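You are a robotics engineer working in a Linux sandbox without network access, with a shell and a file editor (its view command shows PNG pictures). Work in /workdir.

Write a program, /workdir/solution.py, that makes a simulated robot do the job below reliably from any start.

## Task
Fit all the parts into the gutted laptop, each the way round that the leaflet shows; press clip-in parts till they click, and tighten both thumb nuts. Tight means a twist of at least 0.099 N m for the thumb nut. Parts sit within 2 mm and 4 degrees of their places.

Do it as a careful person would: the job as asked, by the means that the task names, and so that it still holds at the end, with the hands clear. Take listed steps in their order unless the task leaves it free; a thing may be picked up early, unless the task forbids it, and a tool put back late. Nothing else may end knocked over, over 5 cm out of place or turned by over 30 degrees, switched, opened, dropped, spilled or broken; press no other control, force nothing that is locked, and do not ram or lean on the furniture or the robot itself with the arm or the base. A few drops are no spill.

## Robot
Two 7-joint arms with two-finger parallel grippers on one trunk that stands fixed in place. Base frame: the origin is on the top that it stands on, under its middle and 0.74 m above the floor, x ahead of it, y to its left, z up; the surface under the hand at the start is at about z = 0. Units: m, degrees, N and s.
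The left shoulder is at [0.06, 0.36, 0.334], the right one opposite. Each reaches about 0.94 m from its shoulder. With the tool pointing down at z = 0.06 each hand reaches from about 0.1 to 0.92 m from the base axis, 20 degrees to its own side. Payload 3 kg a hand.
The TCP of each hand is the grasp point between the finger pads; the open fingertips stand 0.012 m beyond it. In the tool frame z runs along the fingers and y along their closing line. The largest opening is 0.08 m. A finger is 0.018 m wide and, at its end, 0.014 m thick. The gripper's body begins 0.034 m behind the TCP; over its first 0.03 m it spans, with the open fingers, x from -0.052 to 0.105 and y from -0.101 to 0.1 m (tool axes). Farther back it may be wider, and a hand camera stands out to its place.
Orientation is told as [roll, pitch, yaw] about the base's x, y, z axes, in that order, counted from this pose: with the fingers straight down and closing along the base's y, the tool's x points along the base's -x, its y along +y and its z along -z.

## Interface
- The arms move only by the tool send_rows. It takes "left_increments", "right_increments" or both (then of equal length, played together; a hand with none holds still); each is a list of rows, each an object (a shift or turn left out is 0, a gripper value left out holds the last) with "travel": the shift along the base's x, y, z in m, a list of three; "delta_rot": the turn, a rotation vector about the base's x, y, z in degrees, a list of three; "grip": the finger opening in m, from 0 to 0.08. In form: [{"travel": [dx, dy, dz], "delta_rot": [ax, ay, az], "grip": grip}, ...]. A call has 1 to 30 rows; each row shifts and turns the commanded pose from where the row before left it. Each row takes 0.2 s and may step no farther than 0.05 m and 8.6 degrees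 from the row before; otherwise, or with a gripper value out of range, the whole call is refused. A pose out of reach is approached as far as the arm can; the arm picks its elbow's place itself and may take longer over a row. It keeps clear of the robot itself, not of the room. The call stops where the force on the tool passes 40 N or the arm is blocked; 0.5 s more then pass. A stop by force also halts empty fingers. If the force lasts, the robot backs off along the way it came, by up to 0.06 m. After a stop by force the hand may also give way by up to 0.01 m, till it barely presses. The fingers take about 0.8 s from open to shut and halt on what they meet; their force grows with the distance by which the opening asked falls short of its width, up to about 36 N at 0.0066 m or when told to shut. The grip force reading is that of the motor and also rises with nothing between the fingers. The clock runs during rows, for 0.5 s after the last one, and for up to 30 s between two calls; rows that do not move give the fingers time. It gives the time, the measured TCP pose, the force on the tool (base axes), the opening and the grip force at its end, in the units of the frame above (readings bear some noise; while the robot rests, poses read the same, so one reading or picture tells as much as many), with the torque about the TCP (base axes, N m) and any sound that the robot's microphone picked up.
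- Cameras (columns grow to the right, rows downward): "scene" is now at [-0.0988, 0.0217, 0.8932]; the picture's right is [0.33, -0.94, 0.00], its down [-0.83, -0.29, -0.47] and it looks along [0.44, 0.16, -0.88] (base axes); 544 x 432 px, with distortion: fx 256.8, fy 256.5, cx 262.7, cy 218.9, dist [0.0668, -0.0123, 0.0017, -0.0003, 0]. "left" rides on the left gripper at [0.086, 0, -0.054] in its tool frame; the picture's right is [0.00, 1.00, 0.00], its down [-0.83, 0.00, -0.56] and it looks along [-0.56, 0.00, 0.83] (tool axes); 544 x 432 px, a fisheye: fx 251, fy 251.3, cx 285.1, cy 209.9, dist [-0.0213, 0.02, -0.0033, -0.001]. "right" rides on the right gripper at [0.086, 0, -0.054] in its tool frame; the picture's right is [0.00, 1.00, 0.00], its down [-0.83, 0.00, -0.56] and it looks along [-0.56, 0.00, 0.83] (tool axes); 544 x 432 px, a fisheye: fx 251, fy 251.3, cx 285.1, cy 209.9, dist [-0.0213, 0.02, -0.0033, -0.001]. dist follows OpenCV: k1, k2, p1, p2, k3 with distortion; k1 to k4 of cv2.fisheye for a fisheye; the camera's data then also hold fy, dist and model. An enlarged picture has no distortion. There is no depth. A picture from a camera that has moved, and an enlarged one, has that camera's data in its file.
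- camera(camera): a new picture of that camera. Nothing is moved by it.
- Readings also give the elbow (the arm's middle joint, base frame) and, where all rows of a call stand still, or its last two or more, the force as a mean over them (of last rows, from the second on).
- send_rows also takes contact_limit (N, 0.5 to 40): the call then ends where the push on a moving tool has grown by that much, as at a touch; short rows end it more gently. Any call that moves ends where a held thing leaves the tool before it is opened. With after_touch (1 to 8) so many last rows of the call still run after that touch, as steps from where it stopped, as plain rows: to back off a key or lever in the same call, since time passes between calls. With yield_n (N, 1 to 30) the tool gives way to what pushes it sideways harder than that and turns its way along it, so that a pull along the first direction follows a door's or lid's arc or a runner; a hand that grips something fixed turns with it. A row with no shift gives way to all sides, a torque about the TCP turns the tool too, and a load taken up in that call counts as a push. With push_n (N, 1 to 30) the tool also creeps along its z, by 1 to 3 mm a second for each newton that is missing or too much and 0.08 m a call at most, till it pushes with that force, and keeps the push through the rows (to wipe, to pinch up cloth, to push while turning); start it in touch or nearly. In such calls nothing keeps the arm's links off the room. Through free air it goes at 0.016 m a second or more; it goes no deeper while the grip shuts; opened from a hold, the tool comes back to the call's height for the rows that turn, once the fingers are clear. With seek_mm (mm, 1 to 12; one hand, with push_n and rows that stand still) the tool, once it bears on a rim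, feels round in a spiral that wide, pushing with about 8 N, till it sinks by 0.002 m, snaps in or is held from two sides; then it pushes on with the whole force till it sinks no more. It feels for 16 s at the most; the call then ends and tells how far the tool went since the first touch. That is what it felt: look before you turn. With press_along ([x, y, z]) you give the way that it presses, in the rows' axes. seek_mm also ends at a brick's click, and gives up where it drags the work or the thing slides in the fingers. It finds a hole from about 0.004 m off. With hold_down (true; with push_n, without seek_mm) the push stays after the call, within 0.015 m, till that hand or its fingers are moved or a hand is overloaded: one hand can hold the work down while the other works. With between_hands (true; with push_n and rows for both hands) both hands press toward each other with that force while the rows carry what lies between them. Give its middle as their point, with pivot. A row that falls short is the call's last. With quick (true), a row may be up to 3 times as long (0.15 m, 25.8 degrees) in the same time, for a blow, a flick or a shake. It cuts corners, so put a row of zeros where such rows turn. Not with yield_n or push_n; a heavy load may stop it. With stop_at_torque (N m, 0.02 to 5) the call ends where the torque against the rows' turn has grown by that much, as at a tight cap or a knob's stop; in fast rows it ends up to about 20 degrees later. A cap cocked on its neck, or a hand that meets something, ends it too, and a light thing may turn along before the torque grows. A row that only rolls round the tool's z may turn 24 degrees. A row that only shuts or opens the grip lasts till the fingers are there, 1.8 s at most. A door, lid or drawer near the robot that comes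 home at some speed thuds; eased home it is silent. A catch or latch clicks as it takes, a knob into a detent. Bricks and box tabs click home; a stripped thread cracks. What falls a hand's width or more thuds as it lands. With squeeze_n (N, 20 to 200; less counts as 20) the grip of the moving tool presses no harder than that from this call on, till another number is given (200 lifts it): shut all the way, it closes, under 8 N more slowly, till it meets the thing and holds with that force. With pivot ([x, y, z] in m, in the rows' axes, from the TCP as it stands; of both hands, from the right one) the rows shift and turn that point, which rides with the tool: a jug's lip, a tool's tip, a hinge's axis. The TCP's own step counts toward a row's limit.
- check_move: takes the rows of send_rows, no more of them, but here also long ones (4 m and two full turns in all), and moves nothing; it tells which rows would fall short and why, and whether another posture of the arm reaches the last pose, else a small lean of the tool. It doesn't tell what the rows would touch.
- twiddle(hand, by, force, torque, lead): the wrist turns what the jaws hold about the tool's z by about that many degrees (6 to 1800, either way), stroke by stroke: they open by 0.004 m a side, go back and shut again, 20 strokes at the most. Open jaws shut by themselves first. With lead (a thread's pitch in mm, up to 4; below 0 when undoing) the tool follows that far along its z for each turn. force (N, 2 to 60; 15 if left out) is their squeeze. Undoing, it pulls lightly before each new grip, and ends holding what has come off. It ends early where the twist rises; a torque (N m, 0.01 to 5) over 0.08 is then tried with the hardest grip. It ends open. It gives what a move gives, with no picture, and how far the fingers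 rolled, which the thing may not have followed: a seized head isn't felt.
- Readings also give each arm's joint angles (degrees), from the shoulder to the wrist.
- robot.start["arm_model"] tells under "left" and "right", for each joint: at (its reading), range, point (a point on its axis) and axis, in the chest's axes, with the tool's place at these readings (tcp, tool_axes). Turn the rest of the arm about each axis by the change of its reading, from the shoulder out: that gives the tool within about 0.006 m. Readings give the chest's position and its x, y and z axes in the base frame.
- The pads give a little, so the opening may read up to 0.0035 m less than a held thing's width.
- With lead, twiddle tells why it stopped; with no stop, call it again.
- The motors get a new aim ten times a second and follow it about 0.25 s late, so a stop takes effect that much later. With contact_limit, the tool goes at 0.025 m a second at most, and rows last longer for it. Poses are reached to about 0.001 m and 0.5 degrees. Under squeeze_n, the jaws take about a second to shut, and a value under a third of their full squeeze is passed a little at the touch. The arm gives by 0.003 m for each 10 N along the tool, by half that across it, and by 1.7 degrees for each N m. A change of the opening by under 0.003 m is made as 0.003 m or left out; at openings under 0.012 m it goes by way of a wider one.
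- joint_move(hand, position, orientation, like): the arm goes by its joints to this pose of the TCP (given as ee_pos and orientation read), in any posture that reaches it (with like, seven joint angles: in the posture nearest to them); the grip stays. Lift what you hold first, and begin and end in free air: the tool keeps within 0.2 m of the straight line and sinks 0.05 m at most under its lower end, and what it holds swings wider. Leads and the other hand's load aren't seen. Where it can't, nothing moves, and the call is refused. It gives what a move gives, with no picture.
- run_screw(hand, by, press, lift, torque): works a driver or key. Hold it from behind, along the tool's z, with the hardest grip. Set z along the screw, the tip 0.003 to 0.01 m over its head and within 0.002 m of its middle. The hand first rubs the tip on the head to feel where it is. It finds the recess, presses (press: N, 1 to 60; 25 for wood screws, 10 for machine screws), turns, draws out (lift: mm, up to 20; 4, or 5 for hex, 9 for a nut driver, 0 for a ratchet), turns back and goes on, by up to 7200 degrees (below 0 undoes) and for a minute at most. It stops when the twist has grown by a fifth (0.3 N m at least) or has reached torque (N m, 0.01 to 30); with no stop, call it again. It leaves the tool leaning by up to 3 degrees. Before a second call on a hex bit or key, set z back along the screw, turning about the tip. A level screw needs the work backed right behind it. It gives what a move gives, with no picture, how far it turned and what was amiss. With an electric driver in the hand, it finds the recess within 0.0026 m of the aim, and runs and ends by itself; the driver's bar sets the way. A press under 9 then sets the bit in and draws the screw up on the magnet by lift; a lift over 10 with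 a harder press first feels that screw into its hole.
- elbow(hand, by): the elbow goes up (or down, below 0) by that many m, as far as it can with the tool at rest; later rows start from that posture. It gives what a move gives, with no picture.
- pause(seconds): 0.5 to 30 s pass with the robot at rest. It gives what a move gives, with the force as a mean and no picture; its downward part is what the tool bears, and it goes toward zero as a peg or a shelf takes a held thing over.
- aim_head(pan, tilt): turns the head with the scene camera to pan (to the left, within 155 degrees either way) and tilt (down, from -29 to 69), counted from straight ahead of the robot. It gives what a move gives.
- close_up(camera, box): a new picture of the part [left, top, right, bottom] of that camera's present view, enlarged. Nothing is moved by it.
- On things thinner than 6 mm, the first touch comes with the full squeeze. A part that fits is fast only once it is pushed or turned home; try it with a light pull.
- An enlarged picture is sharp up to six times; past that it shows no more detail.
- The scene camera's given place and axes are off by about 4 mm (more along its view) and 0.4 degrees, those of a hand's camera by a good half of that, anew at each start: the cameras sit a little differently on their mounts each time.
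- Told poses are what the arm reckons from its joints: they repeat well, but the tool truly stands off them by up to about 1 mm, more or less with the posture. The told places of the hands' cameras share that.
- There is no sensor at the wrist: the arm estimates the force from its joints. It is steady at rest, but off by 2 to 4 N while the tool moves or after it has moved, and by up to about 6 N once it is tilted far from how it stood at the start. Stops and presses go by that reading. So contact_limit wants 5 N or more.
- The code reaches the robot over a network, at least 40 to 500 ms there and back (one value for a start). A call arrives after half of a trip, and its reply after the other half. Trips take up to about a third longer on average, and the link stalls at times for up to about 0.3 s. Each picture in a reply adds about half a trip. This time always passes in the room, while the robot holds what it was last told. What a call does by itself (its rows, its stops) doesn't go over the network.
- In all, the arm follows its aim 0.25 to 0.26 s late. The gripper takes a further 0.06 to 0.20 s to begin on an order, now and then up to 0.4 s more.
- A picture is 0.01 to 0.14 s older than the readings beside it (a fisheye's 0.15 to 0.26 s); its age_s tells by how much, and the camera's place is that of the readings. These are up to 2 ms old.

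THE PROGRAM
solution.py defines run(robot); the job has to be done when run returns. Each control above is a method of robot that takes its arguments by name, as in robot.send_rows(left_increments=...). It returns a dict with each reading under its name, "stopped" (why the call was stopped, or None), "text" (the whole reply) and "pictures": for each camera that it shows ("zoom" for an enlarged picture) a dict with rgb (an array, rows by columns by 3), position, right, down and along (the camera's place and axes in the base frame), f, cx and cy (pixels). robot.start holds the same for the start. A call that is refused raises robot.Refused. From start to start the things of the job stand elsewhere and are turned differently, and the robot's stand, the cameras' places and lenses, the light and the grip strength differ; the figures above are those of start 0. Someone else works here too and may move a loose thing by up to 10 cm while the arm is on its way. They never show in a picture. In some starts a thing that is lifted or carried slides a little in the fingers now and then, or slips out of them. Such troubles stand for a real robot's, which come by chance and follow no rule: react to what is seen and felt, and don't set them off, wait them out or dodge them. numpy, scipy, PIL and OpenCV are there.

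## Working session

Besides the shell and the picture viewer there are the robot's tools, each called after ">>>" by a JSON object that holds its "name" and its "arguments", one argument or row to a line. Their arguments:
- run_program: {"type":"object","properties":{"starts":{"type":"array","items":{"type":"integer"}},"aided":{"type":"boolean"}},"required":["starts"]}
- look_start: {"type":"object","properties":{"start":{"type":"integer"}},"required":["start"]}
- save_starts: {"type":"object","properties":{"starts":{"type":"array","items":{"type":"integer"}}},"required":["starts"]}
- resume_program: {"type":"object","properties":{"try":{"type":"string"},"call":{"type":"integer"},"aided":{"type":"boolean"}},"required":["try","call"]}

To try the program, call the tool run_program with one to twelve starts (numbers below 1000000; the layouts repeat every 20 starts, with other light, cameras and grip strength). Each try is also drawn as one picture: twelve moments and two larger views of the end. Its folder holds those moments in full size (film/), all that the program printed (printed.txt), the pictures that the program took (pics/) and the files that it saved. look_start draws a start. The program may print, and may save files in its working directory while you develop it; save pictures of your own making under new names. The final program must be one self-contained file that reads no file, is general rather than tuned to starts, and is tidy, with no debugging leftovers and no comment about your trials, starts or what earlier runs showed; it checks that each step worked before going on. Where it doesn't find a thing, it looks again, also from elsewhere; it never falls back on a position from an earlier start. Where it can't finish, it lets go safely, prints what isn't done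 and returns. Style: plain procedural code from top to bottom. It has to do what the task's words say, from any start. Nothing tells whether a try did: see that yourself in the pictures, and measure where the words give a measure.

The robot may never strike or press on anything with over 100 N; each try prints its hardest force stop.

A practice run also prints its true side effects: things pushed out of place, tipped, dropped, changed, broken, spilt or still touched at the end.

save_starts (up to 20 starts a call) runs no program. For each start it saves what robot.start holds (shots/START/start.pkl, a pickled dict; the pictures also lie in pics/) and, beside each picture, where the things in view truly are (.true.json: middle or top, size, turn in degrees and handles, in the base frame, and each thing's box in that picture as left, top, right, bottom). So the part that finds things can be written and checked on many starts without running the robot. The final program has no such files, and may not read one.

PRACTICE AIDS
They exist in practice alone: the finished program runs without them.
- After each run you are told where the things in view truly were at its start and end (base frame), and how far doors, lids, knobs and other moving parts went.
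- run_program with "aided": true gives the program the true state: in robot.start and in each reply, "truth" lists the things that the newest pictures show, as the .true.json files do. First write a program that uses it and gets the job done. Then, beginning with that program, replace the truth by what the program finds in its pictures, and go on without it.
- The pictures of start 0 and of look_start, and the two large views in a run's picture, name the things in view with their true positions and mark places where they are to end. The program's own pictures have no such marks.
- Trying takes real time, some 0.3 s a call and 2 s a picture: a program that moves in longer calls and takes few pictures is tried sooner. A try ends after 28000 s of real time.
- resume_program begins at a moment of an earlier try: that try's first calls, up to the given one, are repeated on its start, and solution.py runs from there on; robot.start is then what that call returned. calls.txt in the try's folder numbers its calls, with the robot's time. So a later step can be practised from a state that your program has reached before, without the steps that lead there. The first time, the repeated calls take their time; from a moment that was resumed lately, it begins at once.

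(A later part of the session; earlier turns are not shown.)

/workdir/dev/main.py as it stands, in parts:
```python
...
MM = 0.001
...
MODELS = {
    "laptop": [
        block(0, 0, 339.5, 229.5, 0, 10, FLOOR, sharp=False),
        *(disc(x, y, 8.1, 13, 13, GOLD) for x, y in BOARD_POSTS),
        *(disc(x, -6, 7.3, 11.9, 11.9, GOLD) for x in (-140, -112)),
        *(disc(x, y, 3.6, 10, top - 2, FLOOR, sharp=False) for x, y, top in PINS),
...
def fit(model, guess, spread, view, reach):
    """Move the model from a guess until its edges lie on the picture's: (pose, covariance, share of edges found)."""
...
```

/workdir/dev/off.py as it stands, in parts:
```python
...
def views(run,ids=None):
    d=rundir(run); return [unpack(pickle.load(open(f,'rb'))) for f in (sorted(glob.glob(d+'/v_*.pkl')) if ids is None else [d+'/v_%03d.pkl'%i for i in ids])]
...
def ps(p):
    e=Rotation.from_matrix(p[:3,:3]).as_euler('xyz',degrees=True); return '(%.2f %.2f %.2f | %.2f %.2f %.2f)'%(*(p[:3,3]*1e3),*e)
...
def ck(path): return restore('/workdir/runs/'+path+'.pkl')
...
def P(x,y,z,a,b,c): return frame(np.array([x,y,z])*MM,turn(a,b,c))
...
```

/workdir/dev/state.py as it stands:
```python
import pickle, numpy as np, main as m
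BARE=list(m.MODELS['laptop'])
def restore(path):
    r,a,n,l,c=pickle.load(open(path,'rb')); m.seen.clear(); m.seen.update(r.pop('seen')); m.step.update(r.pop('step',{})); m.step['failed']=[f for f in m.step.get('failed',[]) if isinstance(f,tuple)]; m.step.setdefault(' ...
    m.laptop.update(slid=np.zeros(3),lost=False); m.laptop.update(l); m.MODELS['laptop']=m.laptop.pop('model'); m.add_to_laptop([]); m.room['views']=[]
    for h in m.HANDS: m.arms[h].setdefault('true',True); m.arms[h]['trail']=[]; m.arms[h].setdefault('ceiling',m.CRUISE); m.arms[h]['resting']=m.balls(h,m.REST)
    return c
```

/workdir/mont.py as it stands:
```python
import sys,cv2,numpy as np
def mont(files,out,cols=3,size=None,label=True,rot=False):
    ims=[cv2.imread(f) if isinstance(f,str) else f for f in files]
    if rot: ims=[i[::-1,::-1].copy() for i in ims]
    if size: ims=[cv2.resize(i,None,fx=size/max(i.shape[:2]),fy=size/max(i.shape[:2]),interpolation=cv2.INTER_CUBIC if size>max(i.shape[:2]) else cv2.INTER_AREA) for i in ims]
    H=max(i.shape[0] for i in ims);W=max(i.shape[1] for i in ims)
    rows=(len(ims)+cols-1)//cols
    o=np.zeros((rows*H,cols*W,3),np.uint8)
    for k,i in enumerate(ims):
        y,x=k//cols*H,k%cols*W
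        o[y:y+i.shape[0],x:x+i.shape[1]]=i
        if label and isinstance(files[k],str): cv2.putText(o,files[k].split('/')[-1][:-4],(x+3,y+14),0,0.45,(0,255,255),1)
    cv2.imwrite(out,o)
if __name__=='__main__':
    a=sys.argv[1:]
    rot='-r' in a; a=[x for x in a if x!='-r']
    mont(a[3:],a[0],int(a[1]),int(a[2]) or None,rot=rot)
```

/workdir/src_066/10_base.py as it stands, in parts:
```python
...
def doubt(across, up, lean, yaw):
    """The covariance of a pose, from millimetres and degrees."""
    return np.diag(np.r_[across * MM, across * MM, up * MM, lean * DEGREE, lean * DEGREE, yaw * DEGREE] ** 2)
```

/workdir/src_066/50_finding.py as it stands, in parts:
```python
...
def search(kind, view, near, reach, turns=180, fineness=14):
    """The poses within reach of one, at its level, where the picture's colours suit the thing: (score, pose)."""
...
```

View /workdir/o.png

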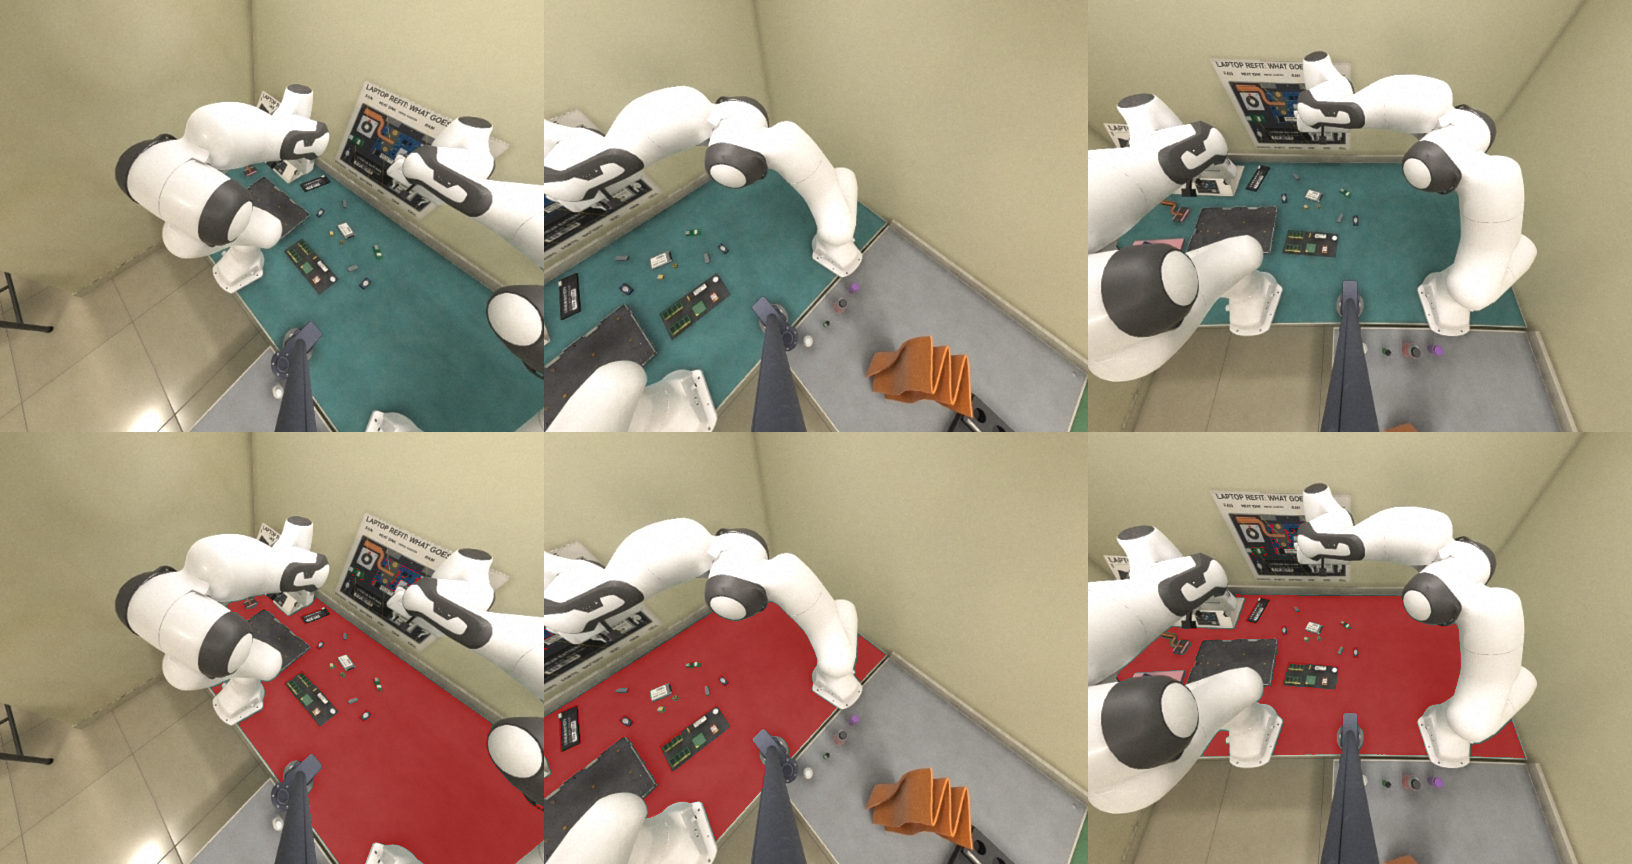

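```bash
cd /workdir; ls runs/068_start109/film; python - <<'E'
import cv2,glob,numpy as np
ims=[cv2.imread(sorted(glob.glob('/workdir/runs/%s/film/*.png'%r))[-1]) for r in ('068_start109','068_start107','067_start110')]
print([i.shape for i in ims]); cv2.imwrite('/workdir/o.png',np.hstack(ims))
E
sed -n 12,108p src/30_arms.py
```

```text
00_0s.png
01_62s.png
02_186s.png
03_356s.png
04_682s.png
05_932s.png
06_1421s.png
07_1940s.png
08_2521s.png
09_2955s.png
10_3449s.png
11_3892s.png
[(400, 640, 3), (400, 640, 3), (400, 640, 3)]
REST = np.array([0, -45, 0, 110, 0, 115, -45.0])    # the arm drawn up over its own foot
TUCKED = (-65, 0, 145, 0, 100)                      # its middle joints when it has to get round the head's pole
PLAIN, FLIPPED = (0, 20, -20), (140, 152, 120)      # how far the wrist swings round the tool; flipped, it gets nearer
SLACK = np.array([0.15 * MM] * 3 + [0.35 * DEGREE] * 2 + [0.25 * DEGREE])       # less than this, the joints stick
HAND_BALLS = np.array([
    *((0, y, -0.061, 0.032) for y in (-0.072, -0.036, 0, 0.036, 0.072)), (0.093, 0, -0.066, 0.019),
    (0.06, 0, -0.08, 0.024), *((-0.031, y, -0.052, 0.023) for y in (-0.012, 0.012)),
    (0, -0.03, 0, 0.01), (0, 0.03, 0, 0.01),
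    (0, 0, -0.12, 0.051), (0.03, 0, -0.125, 0.046), (0, 0, -0.18, 0.05), (0, 0, -0.25, 0.055)])


def learn_arms(start):
    """Note each arm's joints, in the base frame, and its camera."""
    chest = frame(start["chest position"], np.array(start["chest axes"]).T)
    for hand in HANDS:
        model = start["arm_model"][hand]
        axes = np.array(model["axis"]) @ chest[:3, :3].T
        tool = frame(model["tcp"], Rotation.from_matrix(np.array(model["tool_axes"]).T).as_matrix())
        arms[hand] = {"at": np.array(model["at"]), "range": np.array(model["range"]), "tool": chest @ tool,
                      "points": carry(chest, model["point"]), "axes": axes / norm(axes, axis=1)[:, None],
                      "lens": start["pictures"][hand], "mount": np.eye(4), "level": 0.0,
                      "true": False, "load": None, "parked": False, "trail": [], "ceiling": CRUISE}
        arms[hand]["resting"] = balls(hand, REST)


def other(hand):
    return HANDS[hand == "left"]


def tool_pose(hand):
    return frame(now[hand + "_ee_pos"], turn(*now[hand + "_orientation"]) @ turn(y=180))


def posture(hand):
    return np.array(now[hand + "_joint angles"])


def bearing_of(hand, point):
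    x, y = point[:2] - arms[hand]["points"][0, :2]
    return np.degrees(np.arctan2(y, x))


def chain(hand, joints):
    """A point on each joint, each joint's axis, and the tool's pose."""
    arm = arms[hand]
    turns = Rotation.from_rotvec(arm["axes"] * (joints - arm["at"])[:, None], degrees=True).as_matrix()
    axes, shift, points, ways = np.eye(3), np.zeros(3), np.empty((7, 3)), np.empty((7, 3))
    for k, point in enumerate(arm["points"]):
        points[k], ways[k] = axes @ point + shift, axes @ arm["axes"][k]
        axes = axes @ turns[k]
        shift = points[k] - axes @ point
    return points, ways, frame(shift, axes) @ arm["tool"]


def solve(hand, pose, joints):
    """The joint angles near the given ones that reach the pose, with the last joint left as it is."""
    joints, (low, high) = np.array(joints, float), arms[hand]["range"].T
    for _ in range(20):
        points, ways, tool = chain(hand, joints)
        miss = np.r_[pose[:3, 3] - tool[:3, 3], 0.3 * difference(pose @ inv(tool))[3:]]
        if norm(miss) < 0.3 * MM:
            return joints if (joints > low + 2).all() and (joints < high - 2).all() and joints[3] > 45 else None
        slope = np.c_[np.cross(ways, tool[:3, 3] - points), 0.3 * ways].T[:, :6]
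        change = np.degrees(np.linalg.solve(slope.T @ slope + (1e-5 + 0.02 * miss @ miss) * np.eye(6), slope.T @ miss))
        joints[:6] += change * min(1, 25 / np.abs(change).max())
    return None


def balls(hand, joints):
    """Balls (x, y, z, radius) that cover the arm: the foot and shoulder first, the hand and its load last."""
    (_, shoulder, upper, elbow, wrist, _, _), ways, tool = chain(hand, joints)
    links = [*((shoulder * (1, 1, s), 0.0855) for s in (0.12, 0.23, 0.35)), (shoulder * (1, 1, 0.65), 0.075),
             *((shoulder + s * ways[1], 0.075) for s in (-0.055, 0.055)), ((shoulder + upper) / 2, 0.07),
             *((elbow + s * ways[3], 0.075) for s in (-0.045, 0.045)), (wrist - 0.3 * ways[4] * mirror(hand), 0.07),
             *((wrist - s * ways[4] * mirror(hand), 0.085) for s in (0.1, 0.2)),
             *((wrist + s * ways[5], 0.062) for s in (-0.06, 0.06))]
    own = HAND_BALLS if arms[hand]["load"] is None else np.vstack([HAND_BALLS, arms[hand]["load"]["balls"]])
    return np.vstack([[(*centre, size) for centre, size in links], np.c_[carry(tool, own[:, :3]), own[:, 3]]])


def mirror(hand):
    return np.sign(arms[hand]["axes"][0, 2])


def outside(*gaps):
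    """The distance from a body, given the distances from its faces."""
    return norm(np.maximum(gaps, 0), axis=0) + np.minimum(np.max(gaps, axis=0), 0)


def room_gap(points):
    """How far each point is from the walls, the bench, the head on its leaning pole, the arms' heels, the leaflet."""
    (x, y, z), foot = points.T, arms["left"]["points"][0]
    gaps = [room["back"] - x, room["left"] - y, y - room["right"], outside(x - room["front"] + 0.14, z - 0.25),
            np.hypot(x + 0.2 * z - 0.005, y) - 0.035, outside(np.hypot(x + 0.15, y) - 0.14, 0.8 - z),
            outside(np.hypot(x, y) - 0.058, z - 0.042),
            outside(np.abs(x - foot[0] + 0.075) - 0.08, np.abs(np.abs(y) - foot[1]) - 0.09, z - 0.06),
            outside(np.abs(x + 0.026) - 0.098, np.abs(y) - 0.029, np.abs(z - 0.096) - 0.013)]
```

View /workdir/o.png

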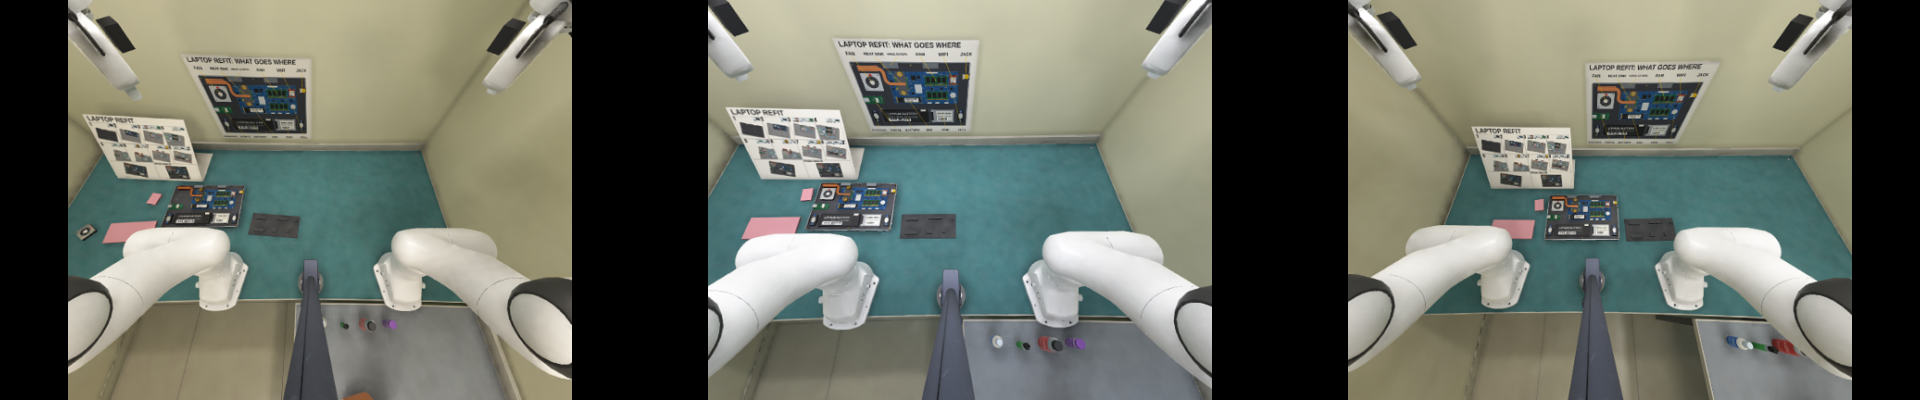

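```bash
cd /workdir; cat > dev/t_p4.py <<'E'
import re,glob,numpy as np,collections
by=collections.defaultdict(list); lap=collections.defaultdict(list)
for f in sorted(glob.glob('/workdir/runs/06[1-8]_start*/log.txt')):
    kind=None; cur=[]
    for l in open(f):
        m=re.search(r' STEP (\d+) (.*)',l)
        if m: kind=m.group(2)
        if 'fit inspect' in l: cur.append((float(l.split('share')[1]),int(l.split(' v ')[1].split()[0]),re.search(r' d \(([^)]*)\)',l).group(1)))
        if 'fit measure_laptop' in l: lap[kind].append((float(l.split('share')[1]),f.split('/')[-2],int(l.split(' v ')[1].split()[0])))
        if '<inspect' in l:
            ok='False' not in l and 'TROUBLE' not in l
            if cur: by[kind].append((max(c[0] for c in cur[-(3 if kind=='thumb nut' else 1):]),ok,len({c[1] for c in cur})))
            if not ok or len({c[1] for c in cur})>1: print(f.split('/')[-2],kind,ok,[(c[0],c[1],c[2]) for c in cur][-2:] if kind!='thumb nut' else [c[:2] for c in cur])
            cur=[]
for k,v in by.items(): print('%-18s'%k,np.percentile([x[0] for x in v if x[1]],[0,5,50]).round(2),'laptop',np.percentile([x[0] for x in lap[k]],[0,1,5,50]).round(2),sorted(lap[k])[:2])
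E
python dev/t_p4.py | cut -c1-190
```

```text
064_start38 battery True [(0.32, 234, '0.45 1.24 0.24 | -0.67 -0.93 -0.42'), (0.63, 236, '-0.55 1.52 2.08 | -0.52 0.36 -0.92')]
065_start29 thumb nut False []
065_start56 thumb nut False [(0.08, 189), (0.09, 189), (0.07, 189), (0.08, 191), (0.07, 191), (0.06, 191)]
065_start56 hinge cover False [(0.38, 351, '-0.76 1.59 -0.06 | -0.30 -0.15 -0.70'), (0.08, 353, '-0.49 0.21 0.01 | -0.09 -0.11 1.03')]
065_start57 battery False [(0.18, 249, '-0.21 -0.10 0.21 | 0.53 0.60 -0.39'), (0.19, 251, '-0.24 -0.12 0.76 | -0.19 -0.03 0.01')]
068_start109 charging jack False [(0.62, 449, '0.26 0.85 0.26 | -0.97 -0.81 5.61'), (0.76, 451, '0.48 1.48 -0.29 | 1.31 -1.77 7.20')]
068_start111 charging jack False [(0.21, 216, '0.56 0.24 -0.09 | -0.05 -0.10 -0.38'), (0.21, 218, '0.25 -0.12 0.04 | 0.07 -0.00 0.32')]
068_start64 main board False [(0.63, 37, '-1.06 -1.78 1.29 | 2.34 -0.96 0.84'), (0.4, 39, '-1.27 -0.82 0.69 | 2.19 -1.76 0.42')]
068_start67 charging jack True [(0.31, 215, '0.55 1.10 0.49 | -0.07 -0.04 0.24'), (0.84, 217, '-1.07 0.74 1.14 | -1.40 -1.05 -0.04')]
main board         [0.82 0.83 0.89] laptop [0.57 0.66 0.74 0.98] [(0.57, '065_start48', 40), (0.59, '062_start35', 42)]
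processor          [0.84 0.88 0.96] laptop [0.61 0.67 0.71 0.79] [(0.61, '065_start30', 49), (0.61, '065_start30', 51)]
solid state stick  [0.75 0.82 0.88] laptop [0.61 0.64 0.7  0.84] [(0.61, '065_start44', 63), (0.62, '068_start109', 56)]
wifi card          [0.92 0.92 0.94] laptop [0.64 0.66 0.69 0.81] [(0.64, '061_start18', 74), (0.65, '065_start57', 81)]
ram module         [0.74 0.77 0.79] laptop [0.6  0.64 0.68 0.78] [(0.6, '062_start35', 107), (0.62, '065_start57', 105)]
coin cell          [0.83 0.85 0.93] laptop [0.62 0.67 0.68 0.76] [(0.62, '065_start57', 117), (0.64, '061_start18', 108)]
cooling fan        [0.77 0.93 0.98] laptop [0.37 0.38 0.61 0.83] [(0.37, '068_start64', 131), (0.38, '068_start64', 133)]
port board         [0.76 0.79 0.9 ] laptop [0.52 0.56 0.66 0.83] [(0.52, '062_start30', 369), (0.53, '062_start30', 367)]
heat sink          [0.65 0.69 0.8 ] laptop [0.58 0.59 0.66 0.76] [(0.58, '065_start30', 151), (0.58, '065_start30', 153)]
thumb nut          [0.76 0.8  0.99] laptop [0.12 0.4  0.59 0.71] [(0.12, '065_start29', 157), (0.3, '065_start56', 190)]
hinge cover        [0.47 0.57 0.7 ] laptop [0.37 0.41 0.47 0.65] [(0.37, '065_start56', 456), (0.38, '065_start56', 458)]
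charging jack      [0.78 0.94 0.99] laptop [0.54 0.61 0.63 0.74] [(0.54, '061_start6', 237), (0.59, '062_start35', 225)]
hard disk          [0.54 0.6  0.75] laptop [0.37 0.6  0.63 0.72] [(0.37, '061_start11', 224), (0.39, '061_start11', 226)]
battery            [0.56 0.61 0.72] laptop [0.38 0.45 0.54 0.68] [(0.38, '065_start57', 250), (0.39, '065_start57', 248)]
speaker            [0.48 0.55 0.72] laptop [0.27 0.31 0.54 0.73] [(0.27, '065_start57', 263), (0.29, '065_start57', 265)]
```

```bash
cd /workdir; f(){ grep -E "fit (measure_laptop|find_laptop)" runs/$1/log.txt | awk -v a=$2 -v b=$3 '$6>=a && $6<=b' | sed 's/ ±([^)]*)//; s/  */ /g' | cut -d' ' -f5- | sed 's/measure_laptop//'; }; echo 57; f 065_start57 232 268; echo 11; f 061_start11 216 232; echo 64;  f 068_start64 126 140; cat dev/off.py
```

```text
57
v 233 (355.28 393.57 0.01 | 0.01 -0.01 -90.54) d (0.14 -0.02 0.06 | -0.04 0.03 -0.01) share 0.72
v 235 (355.43 393.87 -0.00 | -0.02 0.01 -90.56) d (-0.31 0.15 -0.01 | -0.03 0.02 -0.03) share 0.63
v 236 (354.10 393.76 0.04 | -0.05 0.01 -90.54) d (0.13 -1.33 0.04 | -0.02 0.00 0.02) share 0.71
v 243 (353.97 393.82 -0.36 | 0.02 0.05 -90.73) d (-0.06 -0.13 -0.40 | 0.07 0.05 -0.19) share 0.71
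v 245 (354.04 393.85 -0.38 | 0.03 0.02 -90.72) d (-0.03 0.07 -0.02 | 0.01 -0.04 0.01) share 0.57
v 247 (353.96 393.93 -0.37 | 0.03 0.02 -90.73) d (-0.08 -0.08 0.01 | -0.00 0.00 -0.01) share 0.58
v 248 (354.20 393.12 -0.33 | 0.06 0.05 -90.43) d (0.81 0.25 0.04 | 0.03 0.03 0.30) share 0.39
v 250 (354.76 393.40 -0.50 | 0.08 0.05 -90.30) d (-0.28 0.56 -0.16 | 0.02 0.01 0.12) share 0.38
v 261 (354.59 392.95 -0.49 | 0.07 0.05 -90.36) d (0.44 -0.17 0.01 | -0.01 0.00 -0.06) share 0.40
v 263 (354.53 393.17 -0.28 | 0.06 0.07 -90.43) d (-0.22 -0.06 0.21 | -0.01 0.02 -0.06) share 0.27
v 265 (354.46 392.92 -0.43 | 0.05 0.07 -90.45) d (0.25 -0.07 -0.15 | -0.02 -0.00 -0.02) share 0.29
v 267 (354.36 393.09 -0.29 | 0.03 0.10 -90.47) d (-0.16 -0.09 0.13 | -0.02 0.03 -0.02) share 0.29
11
v 222 (334.22 311.79 -0.36 | -0.29 -0.30 -89.59) d (-1.51 -1.94 0.42 | 0.04 -0.07 0.20) share 0.68
v 224 (334.09 311.49 -0.02 | -0.29 -0.31 -89.61) d (0.30 -0.14 0.34 | 0.00 -0.02 -0.02) share 0.37
v 226 (333.88 311.45 0.14 | -0.28 -0.31 -89.59) d (0.05 -0.21 0.16 | 0.01 0.00 0.02) share 0.39
v 227 (335.80 311.09 -0.20 | -0.19 -0.23 -89.91) d (0.37 1.92 -0.33 | 0.09 0.09 -0.32) share 0.78
64
 v 131 (308.29 164.63 -0.17 | -0.01 -0.16 -92.78) d (0.71 1.33 -0.27 | -0.01 -0.03 0.08) share 0.37
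 v 133 (308.25 164.48 0.01 | -0.02 -0.16 -92.79) d (0.15 -0.03 0.18 | -0.01 0.01 -0.01) share 0.38
 v 135 (308.29 164.65 -0.03 | -0.00 -0.15 -92.81) d (-0.18 0.03 -0.04 | 0.02 0.00 -0.02) share 0.38
 v 137 (308.35 164.42 -0.22 | 0.01 -0.17 -92.81) d (0.23 0.07 -0.19 | 0.01 -0.02 -0.00) share 0.38
 v 139 (308.43 164.55 -0.13 | 0.02 -0.14 -92.83) d (-0.14 0.07 0.09 | 0.01 0.03 -0.02) share 0.39
import sys,glob,pickle,json,time; sys.path[:0]=['/workdir/dev','/workdir']
import main as m
from main import *
from mont import mont
np.set_printoptions(suppress=True,linewidth=200)
def unpack(d):
    d=dict(d); d['rgb']=cv2.imdecode(d.pop('jpg'),1)[...,::-1].astype(np.float32)/0.85; d['hidden']=cv2.imdecode(d.pop('hid'),0); return d
def rundir(run): return sorted(glob.glob(f'/workdir/runs/{run}'))[-1]
def views(run,ids=None):
    d=rundir(run); return [unpack(pickle.load(open(f,'rb'))) for f in (sorted(glob.glob(d+'/v_*.pkl')) if ids is None else [d+'/v_%03d.pkl'%i for i in ids])]
def bgr(v,mask=False):
    im=np.clip(v['rgb'][...,::-1],0,255).astype(np.uint8).copy()
    if mask: im[v['hidden']>0,2]=np.minimum(im[v['hidden']>0,2].astype(int)+50,255)
    return im
def ps(p):
    e=Rotation.from_matrix(p[:3,:3]).as_euler('xyz',degrees=True); return '(%.2f %.2f %.2f | %.2f %.2f %.2f)'%(*(p[:3,3]*1e3),*e)
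NAMES={'gutted laptop':'laptop','laptop speaker':'speaker','slim hard disk':'hard disk','flat battery pack':'battery'}
def truth(k):
    out=[]
    for f in glob.glob(f'/workdir/shots/{k}/pics/*.true.json'):
        for t in json.load(open(f))['things']:
            n=NAMES.get(t['name'],t['name']); p=flat(*t['centre'][:2],t['foot_top_z'][0],t['yaw'])
            if n=='heat sink': p=p@flat(.0505,-.008,0)
            if not any(a==n and apart(b,p)<0.003 for a,b in out): out.append((n,p))
    return out
def setup(run,ids=None):
    r,a,n=pickle.load(open(rundir(run)+'/state.pkl','rb')); room.clear(); room.update(r); arms.update(a); now.update(n)
    room['views']=V=views(run,ids)
    for v in V: v['maps']={}
    return V
def overlay(model,pose,v,col=(255,0,255),im=None):
    pts=visible_edges(model,edge_points(model),pose,v)[0]; im=bgr(v,1) if im is None else im
    for p in project(v,carry(pose,pts)): cv2.circle(im,tuple((p*16).astype(int)),8,col,-1,cv2.LINE_AA,4)
    return im
CARDS=('processor','solid state stick','wifi card','ram module','coin cell')
COUNT={'ram module':2,'speaker':2,'hinge cover':2,'thumb nut':2}
from state import restore, BARE
def ck(path): return restore('/workdir/runs/'+path+'.pkl')
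def seat_of(n): return flat(*np.array(STEPS[n][1:])*MM)
def show_fit(model,pose,v,scale=2,span=0.4):
    """edge points: green found, red missed"""
    pts,normal,step,sc=visible_edges(model,edge_points(model),pose,v)
    px=project(v,carry(pose,pts)); tg,clear=find_edges(v,px,normal,step,np.maximum(span*MM,2/sc)*sc)
    miss=((px-tg)*normal).sum(1)/sc; im=cv2.resize(bgr(v,1),None,fx=scale,fy=scale,interpolation=cv2.INTER_CUBIC)
    for p,c,mi,s in zip(px,clear,miss,sc):
        ok=c*(abs(mi)<max(0.25*MM,1/s)); cv2.circle(im,tuple((((p+.5)*scale-.5)*16).astype(int)),20,(0,int(255*ok),int(255*(1-ok))),-1,cv2.LINE_AA,4)
    return im
def P(x,y,z,a,b,c): return frame(np.array([x,y,z])*MM,turn(a,b,c))
PAL=[(0,0,255),(0,128,255),(0,200,200),(0,200,0),(200,200,0),(255,0,0),(255,0,255),(128,0,128),(0,0,0),(90,90,90),(0,80,140),(140,80,0),(80,140,0),(150,150,255),(255,150,150)]
def scatter(x,y,c=None,xl=None,yl=None,size=(480,400)):
    im=np.full((size[1],size[0],3),255,np.uint8); xl=xl or (min(x),max(x)); yl=yl or (min(y),max(y))
    X=lambda v:int(35+(v-xl[0])/(xl[1]-xl[0])*(size[0]-45)); Y=lambda v:int(size[1]-20-(v-yl[0])/(yl[1]-yl[0])*(size[1]-30))
    for v in np.linspace(*xl,7): cv2.line(im,(X(v),0),(X(v),size[1]-20),(220,)*3); cv2.putText(im,'%.3g'%v,(X(v)-12,size[1]-5),0,.4,(0,0,0))
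    for v in np.linspace(*yl,7): cv2.line(im,(35,Y(v)),(size[0],Y(v)),(220,)*3); cv2.putText(im,'%.3g'%v,(0,Y(v)+4),0,.4,(0,0,0))
    for i,(a,b) in enumerate(zip(x,y)): cv2.circle(im,(X(a),Y(b)),2,PAL[int(c[i])%15] if c is not None else (0,0,0),-1)
    return im
```

```bash
cd /workdir; cat > dev/t_p5.py <<'E'
from off import *
import re
def case(run,ckp,ids):
    ck(run+'/ck_'+ckp); L=open('/workdir/runs/%s/log.txt'%run).read()
    for v,k in zip(views(run,ids),ids):
        v['maps']={}
        l=re.search(r'fit measure_laptop v %d \(([^)]*)\).*share (\S+)'%k,L); p=P(*[float(x) for x in l.group(1).replace('|','').split()])
        M=MODELS['laptop']; t=time.time(); s0=fit(M,p,doubt(1.2,0.6,0.15,0.3),v,3*MM)[2]; out=[]
        for reach in (6,9):
            q=fit(M,p,doubt(4,0.6,0.15,1),v,reach*MM)[0]; q,_,s=fit(M,q,doubt(1.2,0.6,0.15,0.3),v,2*MM); out.append('%s %.2f'%(ps(inv(p)@q),s))
        print(run,k,l.group(2),'%.2f'%s0,*out,'%.1fs'%(time.time()-t))
case('065_start57','done15',[247,248,250]); case('065_start57','done16',[261,263,265,267]); case('061_start11','done14',[222,224,226]); case('068_start64','done6',[131,133,139])
E
cd dev; python t_p5.py
```

```text
065_start57 247 0.58 0.56 (0.10 -0.17 0.14 | -0.03 -0.04 -0.06) 0.55 (0.10 -0.17 0.14 | -0.04 -0.03 -0.07) 0.55 0.4s
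065_start57 248 0.39 0.42 (0.02 -4.76 0.01 | -0.06 0.00 0.16) 0.80 (0.02 -4.77 -0.02 | -0.06 0.01 0.16) 0.79 0.6s
065_start57 250 0.38 0.38 (0.00 0.01 -0.04 | 0.03 -0.01 0.03) 0.38 (-0.04 -4.94 0.25 | -0.12 -0.10 0.14) 0.72 0.7s
065_start57 261 0.40 0.40 (0.01 -1.58 -0.08 | 0.05 0.03 -0.09) 0.44 (0.02 -5.51 0.12 | -0.09 -0.03 0.04) 0.79 0.5s
065_start57 263 0.27 0.23 (0.01 0.57 -0.06 | 0.01 0.06 -0.08) 0.23 (0.14 -5.58 0.14 | -0.01 0.10 -0.03) 0.63 0.5s
065_start57 265 0.29 0.28 (0.21 -1.52 0.07 | 0.02 0.01 -0.13) 0.31 (0.15 -5.71 -0.09 | 0.07 0.10 -0.14) 0.62 0.5s
065_start57 267 0.29 0.27 (0.29 -0.29 0.26 | -0.03 0.05 -0.06) 0.25 (0.17 -5.68 0.02 | 0.06 0.13 -0.10) 0.59 0.5s
061_start11 222 0.68 0.65 (-0.07 -0.77 0.28 | 0.02 0.01 0.38) 0.64 (-0.08 -0.78 0.30 | 0.01 0.01 0.38) 0.64 0.5s
061_start11 224 0.37 0.62 (0.24 1.38 0.20 | -0.01 0.06 -0.06) 0.62 (0.23 1.37 0.20 | -0.01 0.06 -0.06) 0.62 0.4s
061_start11 226 0.39 0.70 (-0.70 1.17 0.79 | -0.05 0.02 -0.22) 0.70 (-0.69 1.18 0.77 | -0.05 0.02 -0.22) 0.70 0.4s
068_start64 131 0.37 0.37 (0.02 3.01 -0.02 | -0.01 0.01 -0.01) 0.62 (0.02 3.01 -0.02 | -0.00 0.01 -0.01) 0.63 0.4s
068_start64 133 0.38 0.39 (0.04 2.90 0.11 | -0.05 -0.02 -0.02) 0.58 (0.04 2.90 0.11 | -0.05 -0.01 -0.02) 0.58 0.4s
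068_start64 139 0.39 0.69 (0.03 3.02 -0.25 | -0.07 0.11 -0.14) 0.73 (0.03 3.02 -0.25 | -0.08 0.11 -0.14) 0.73 0.4s
```

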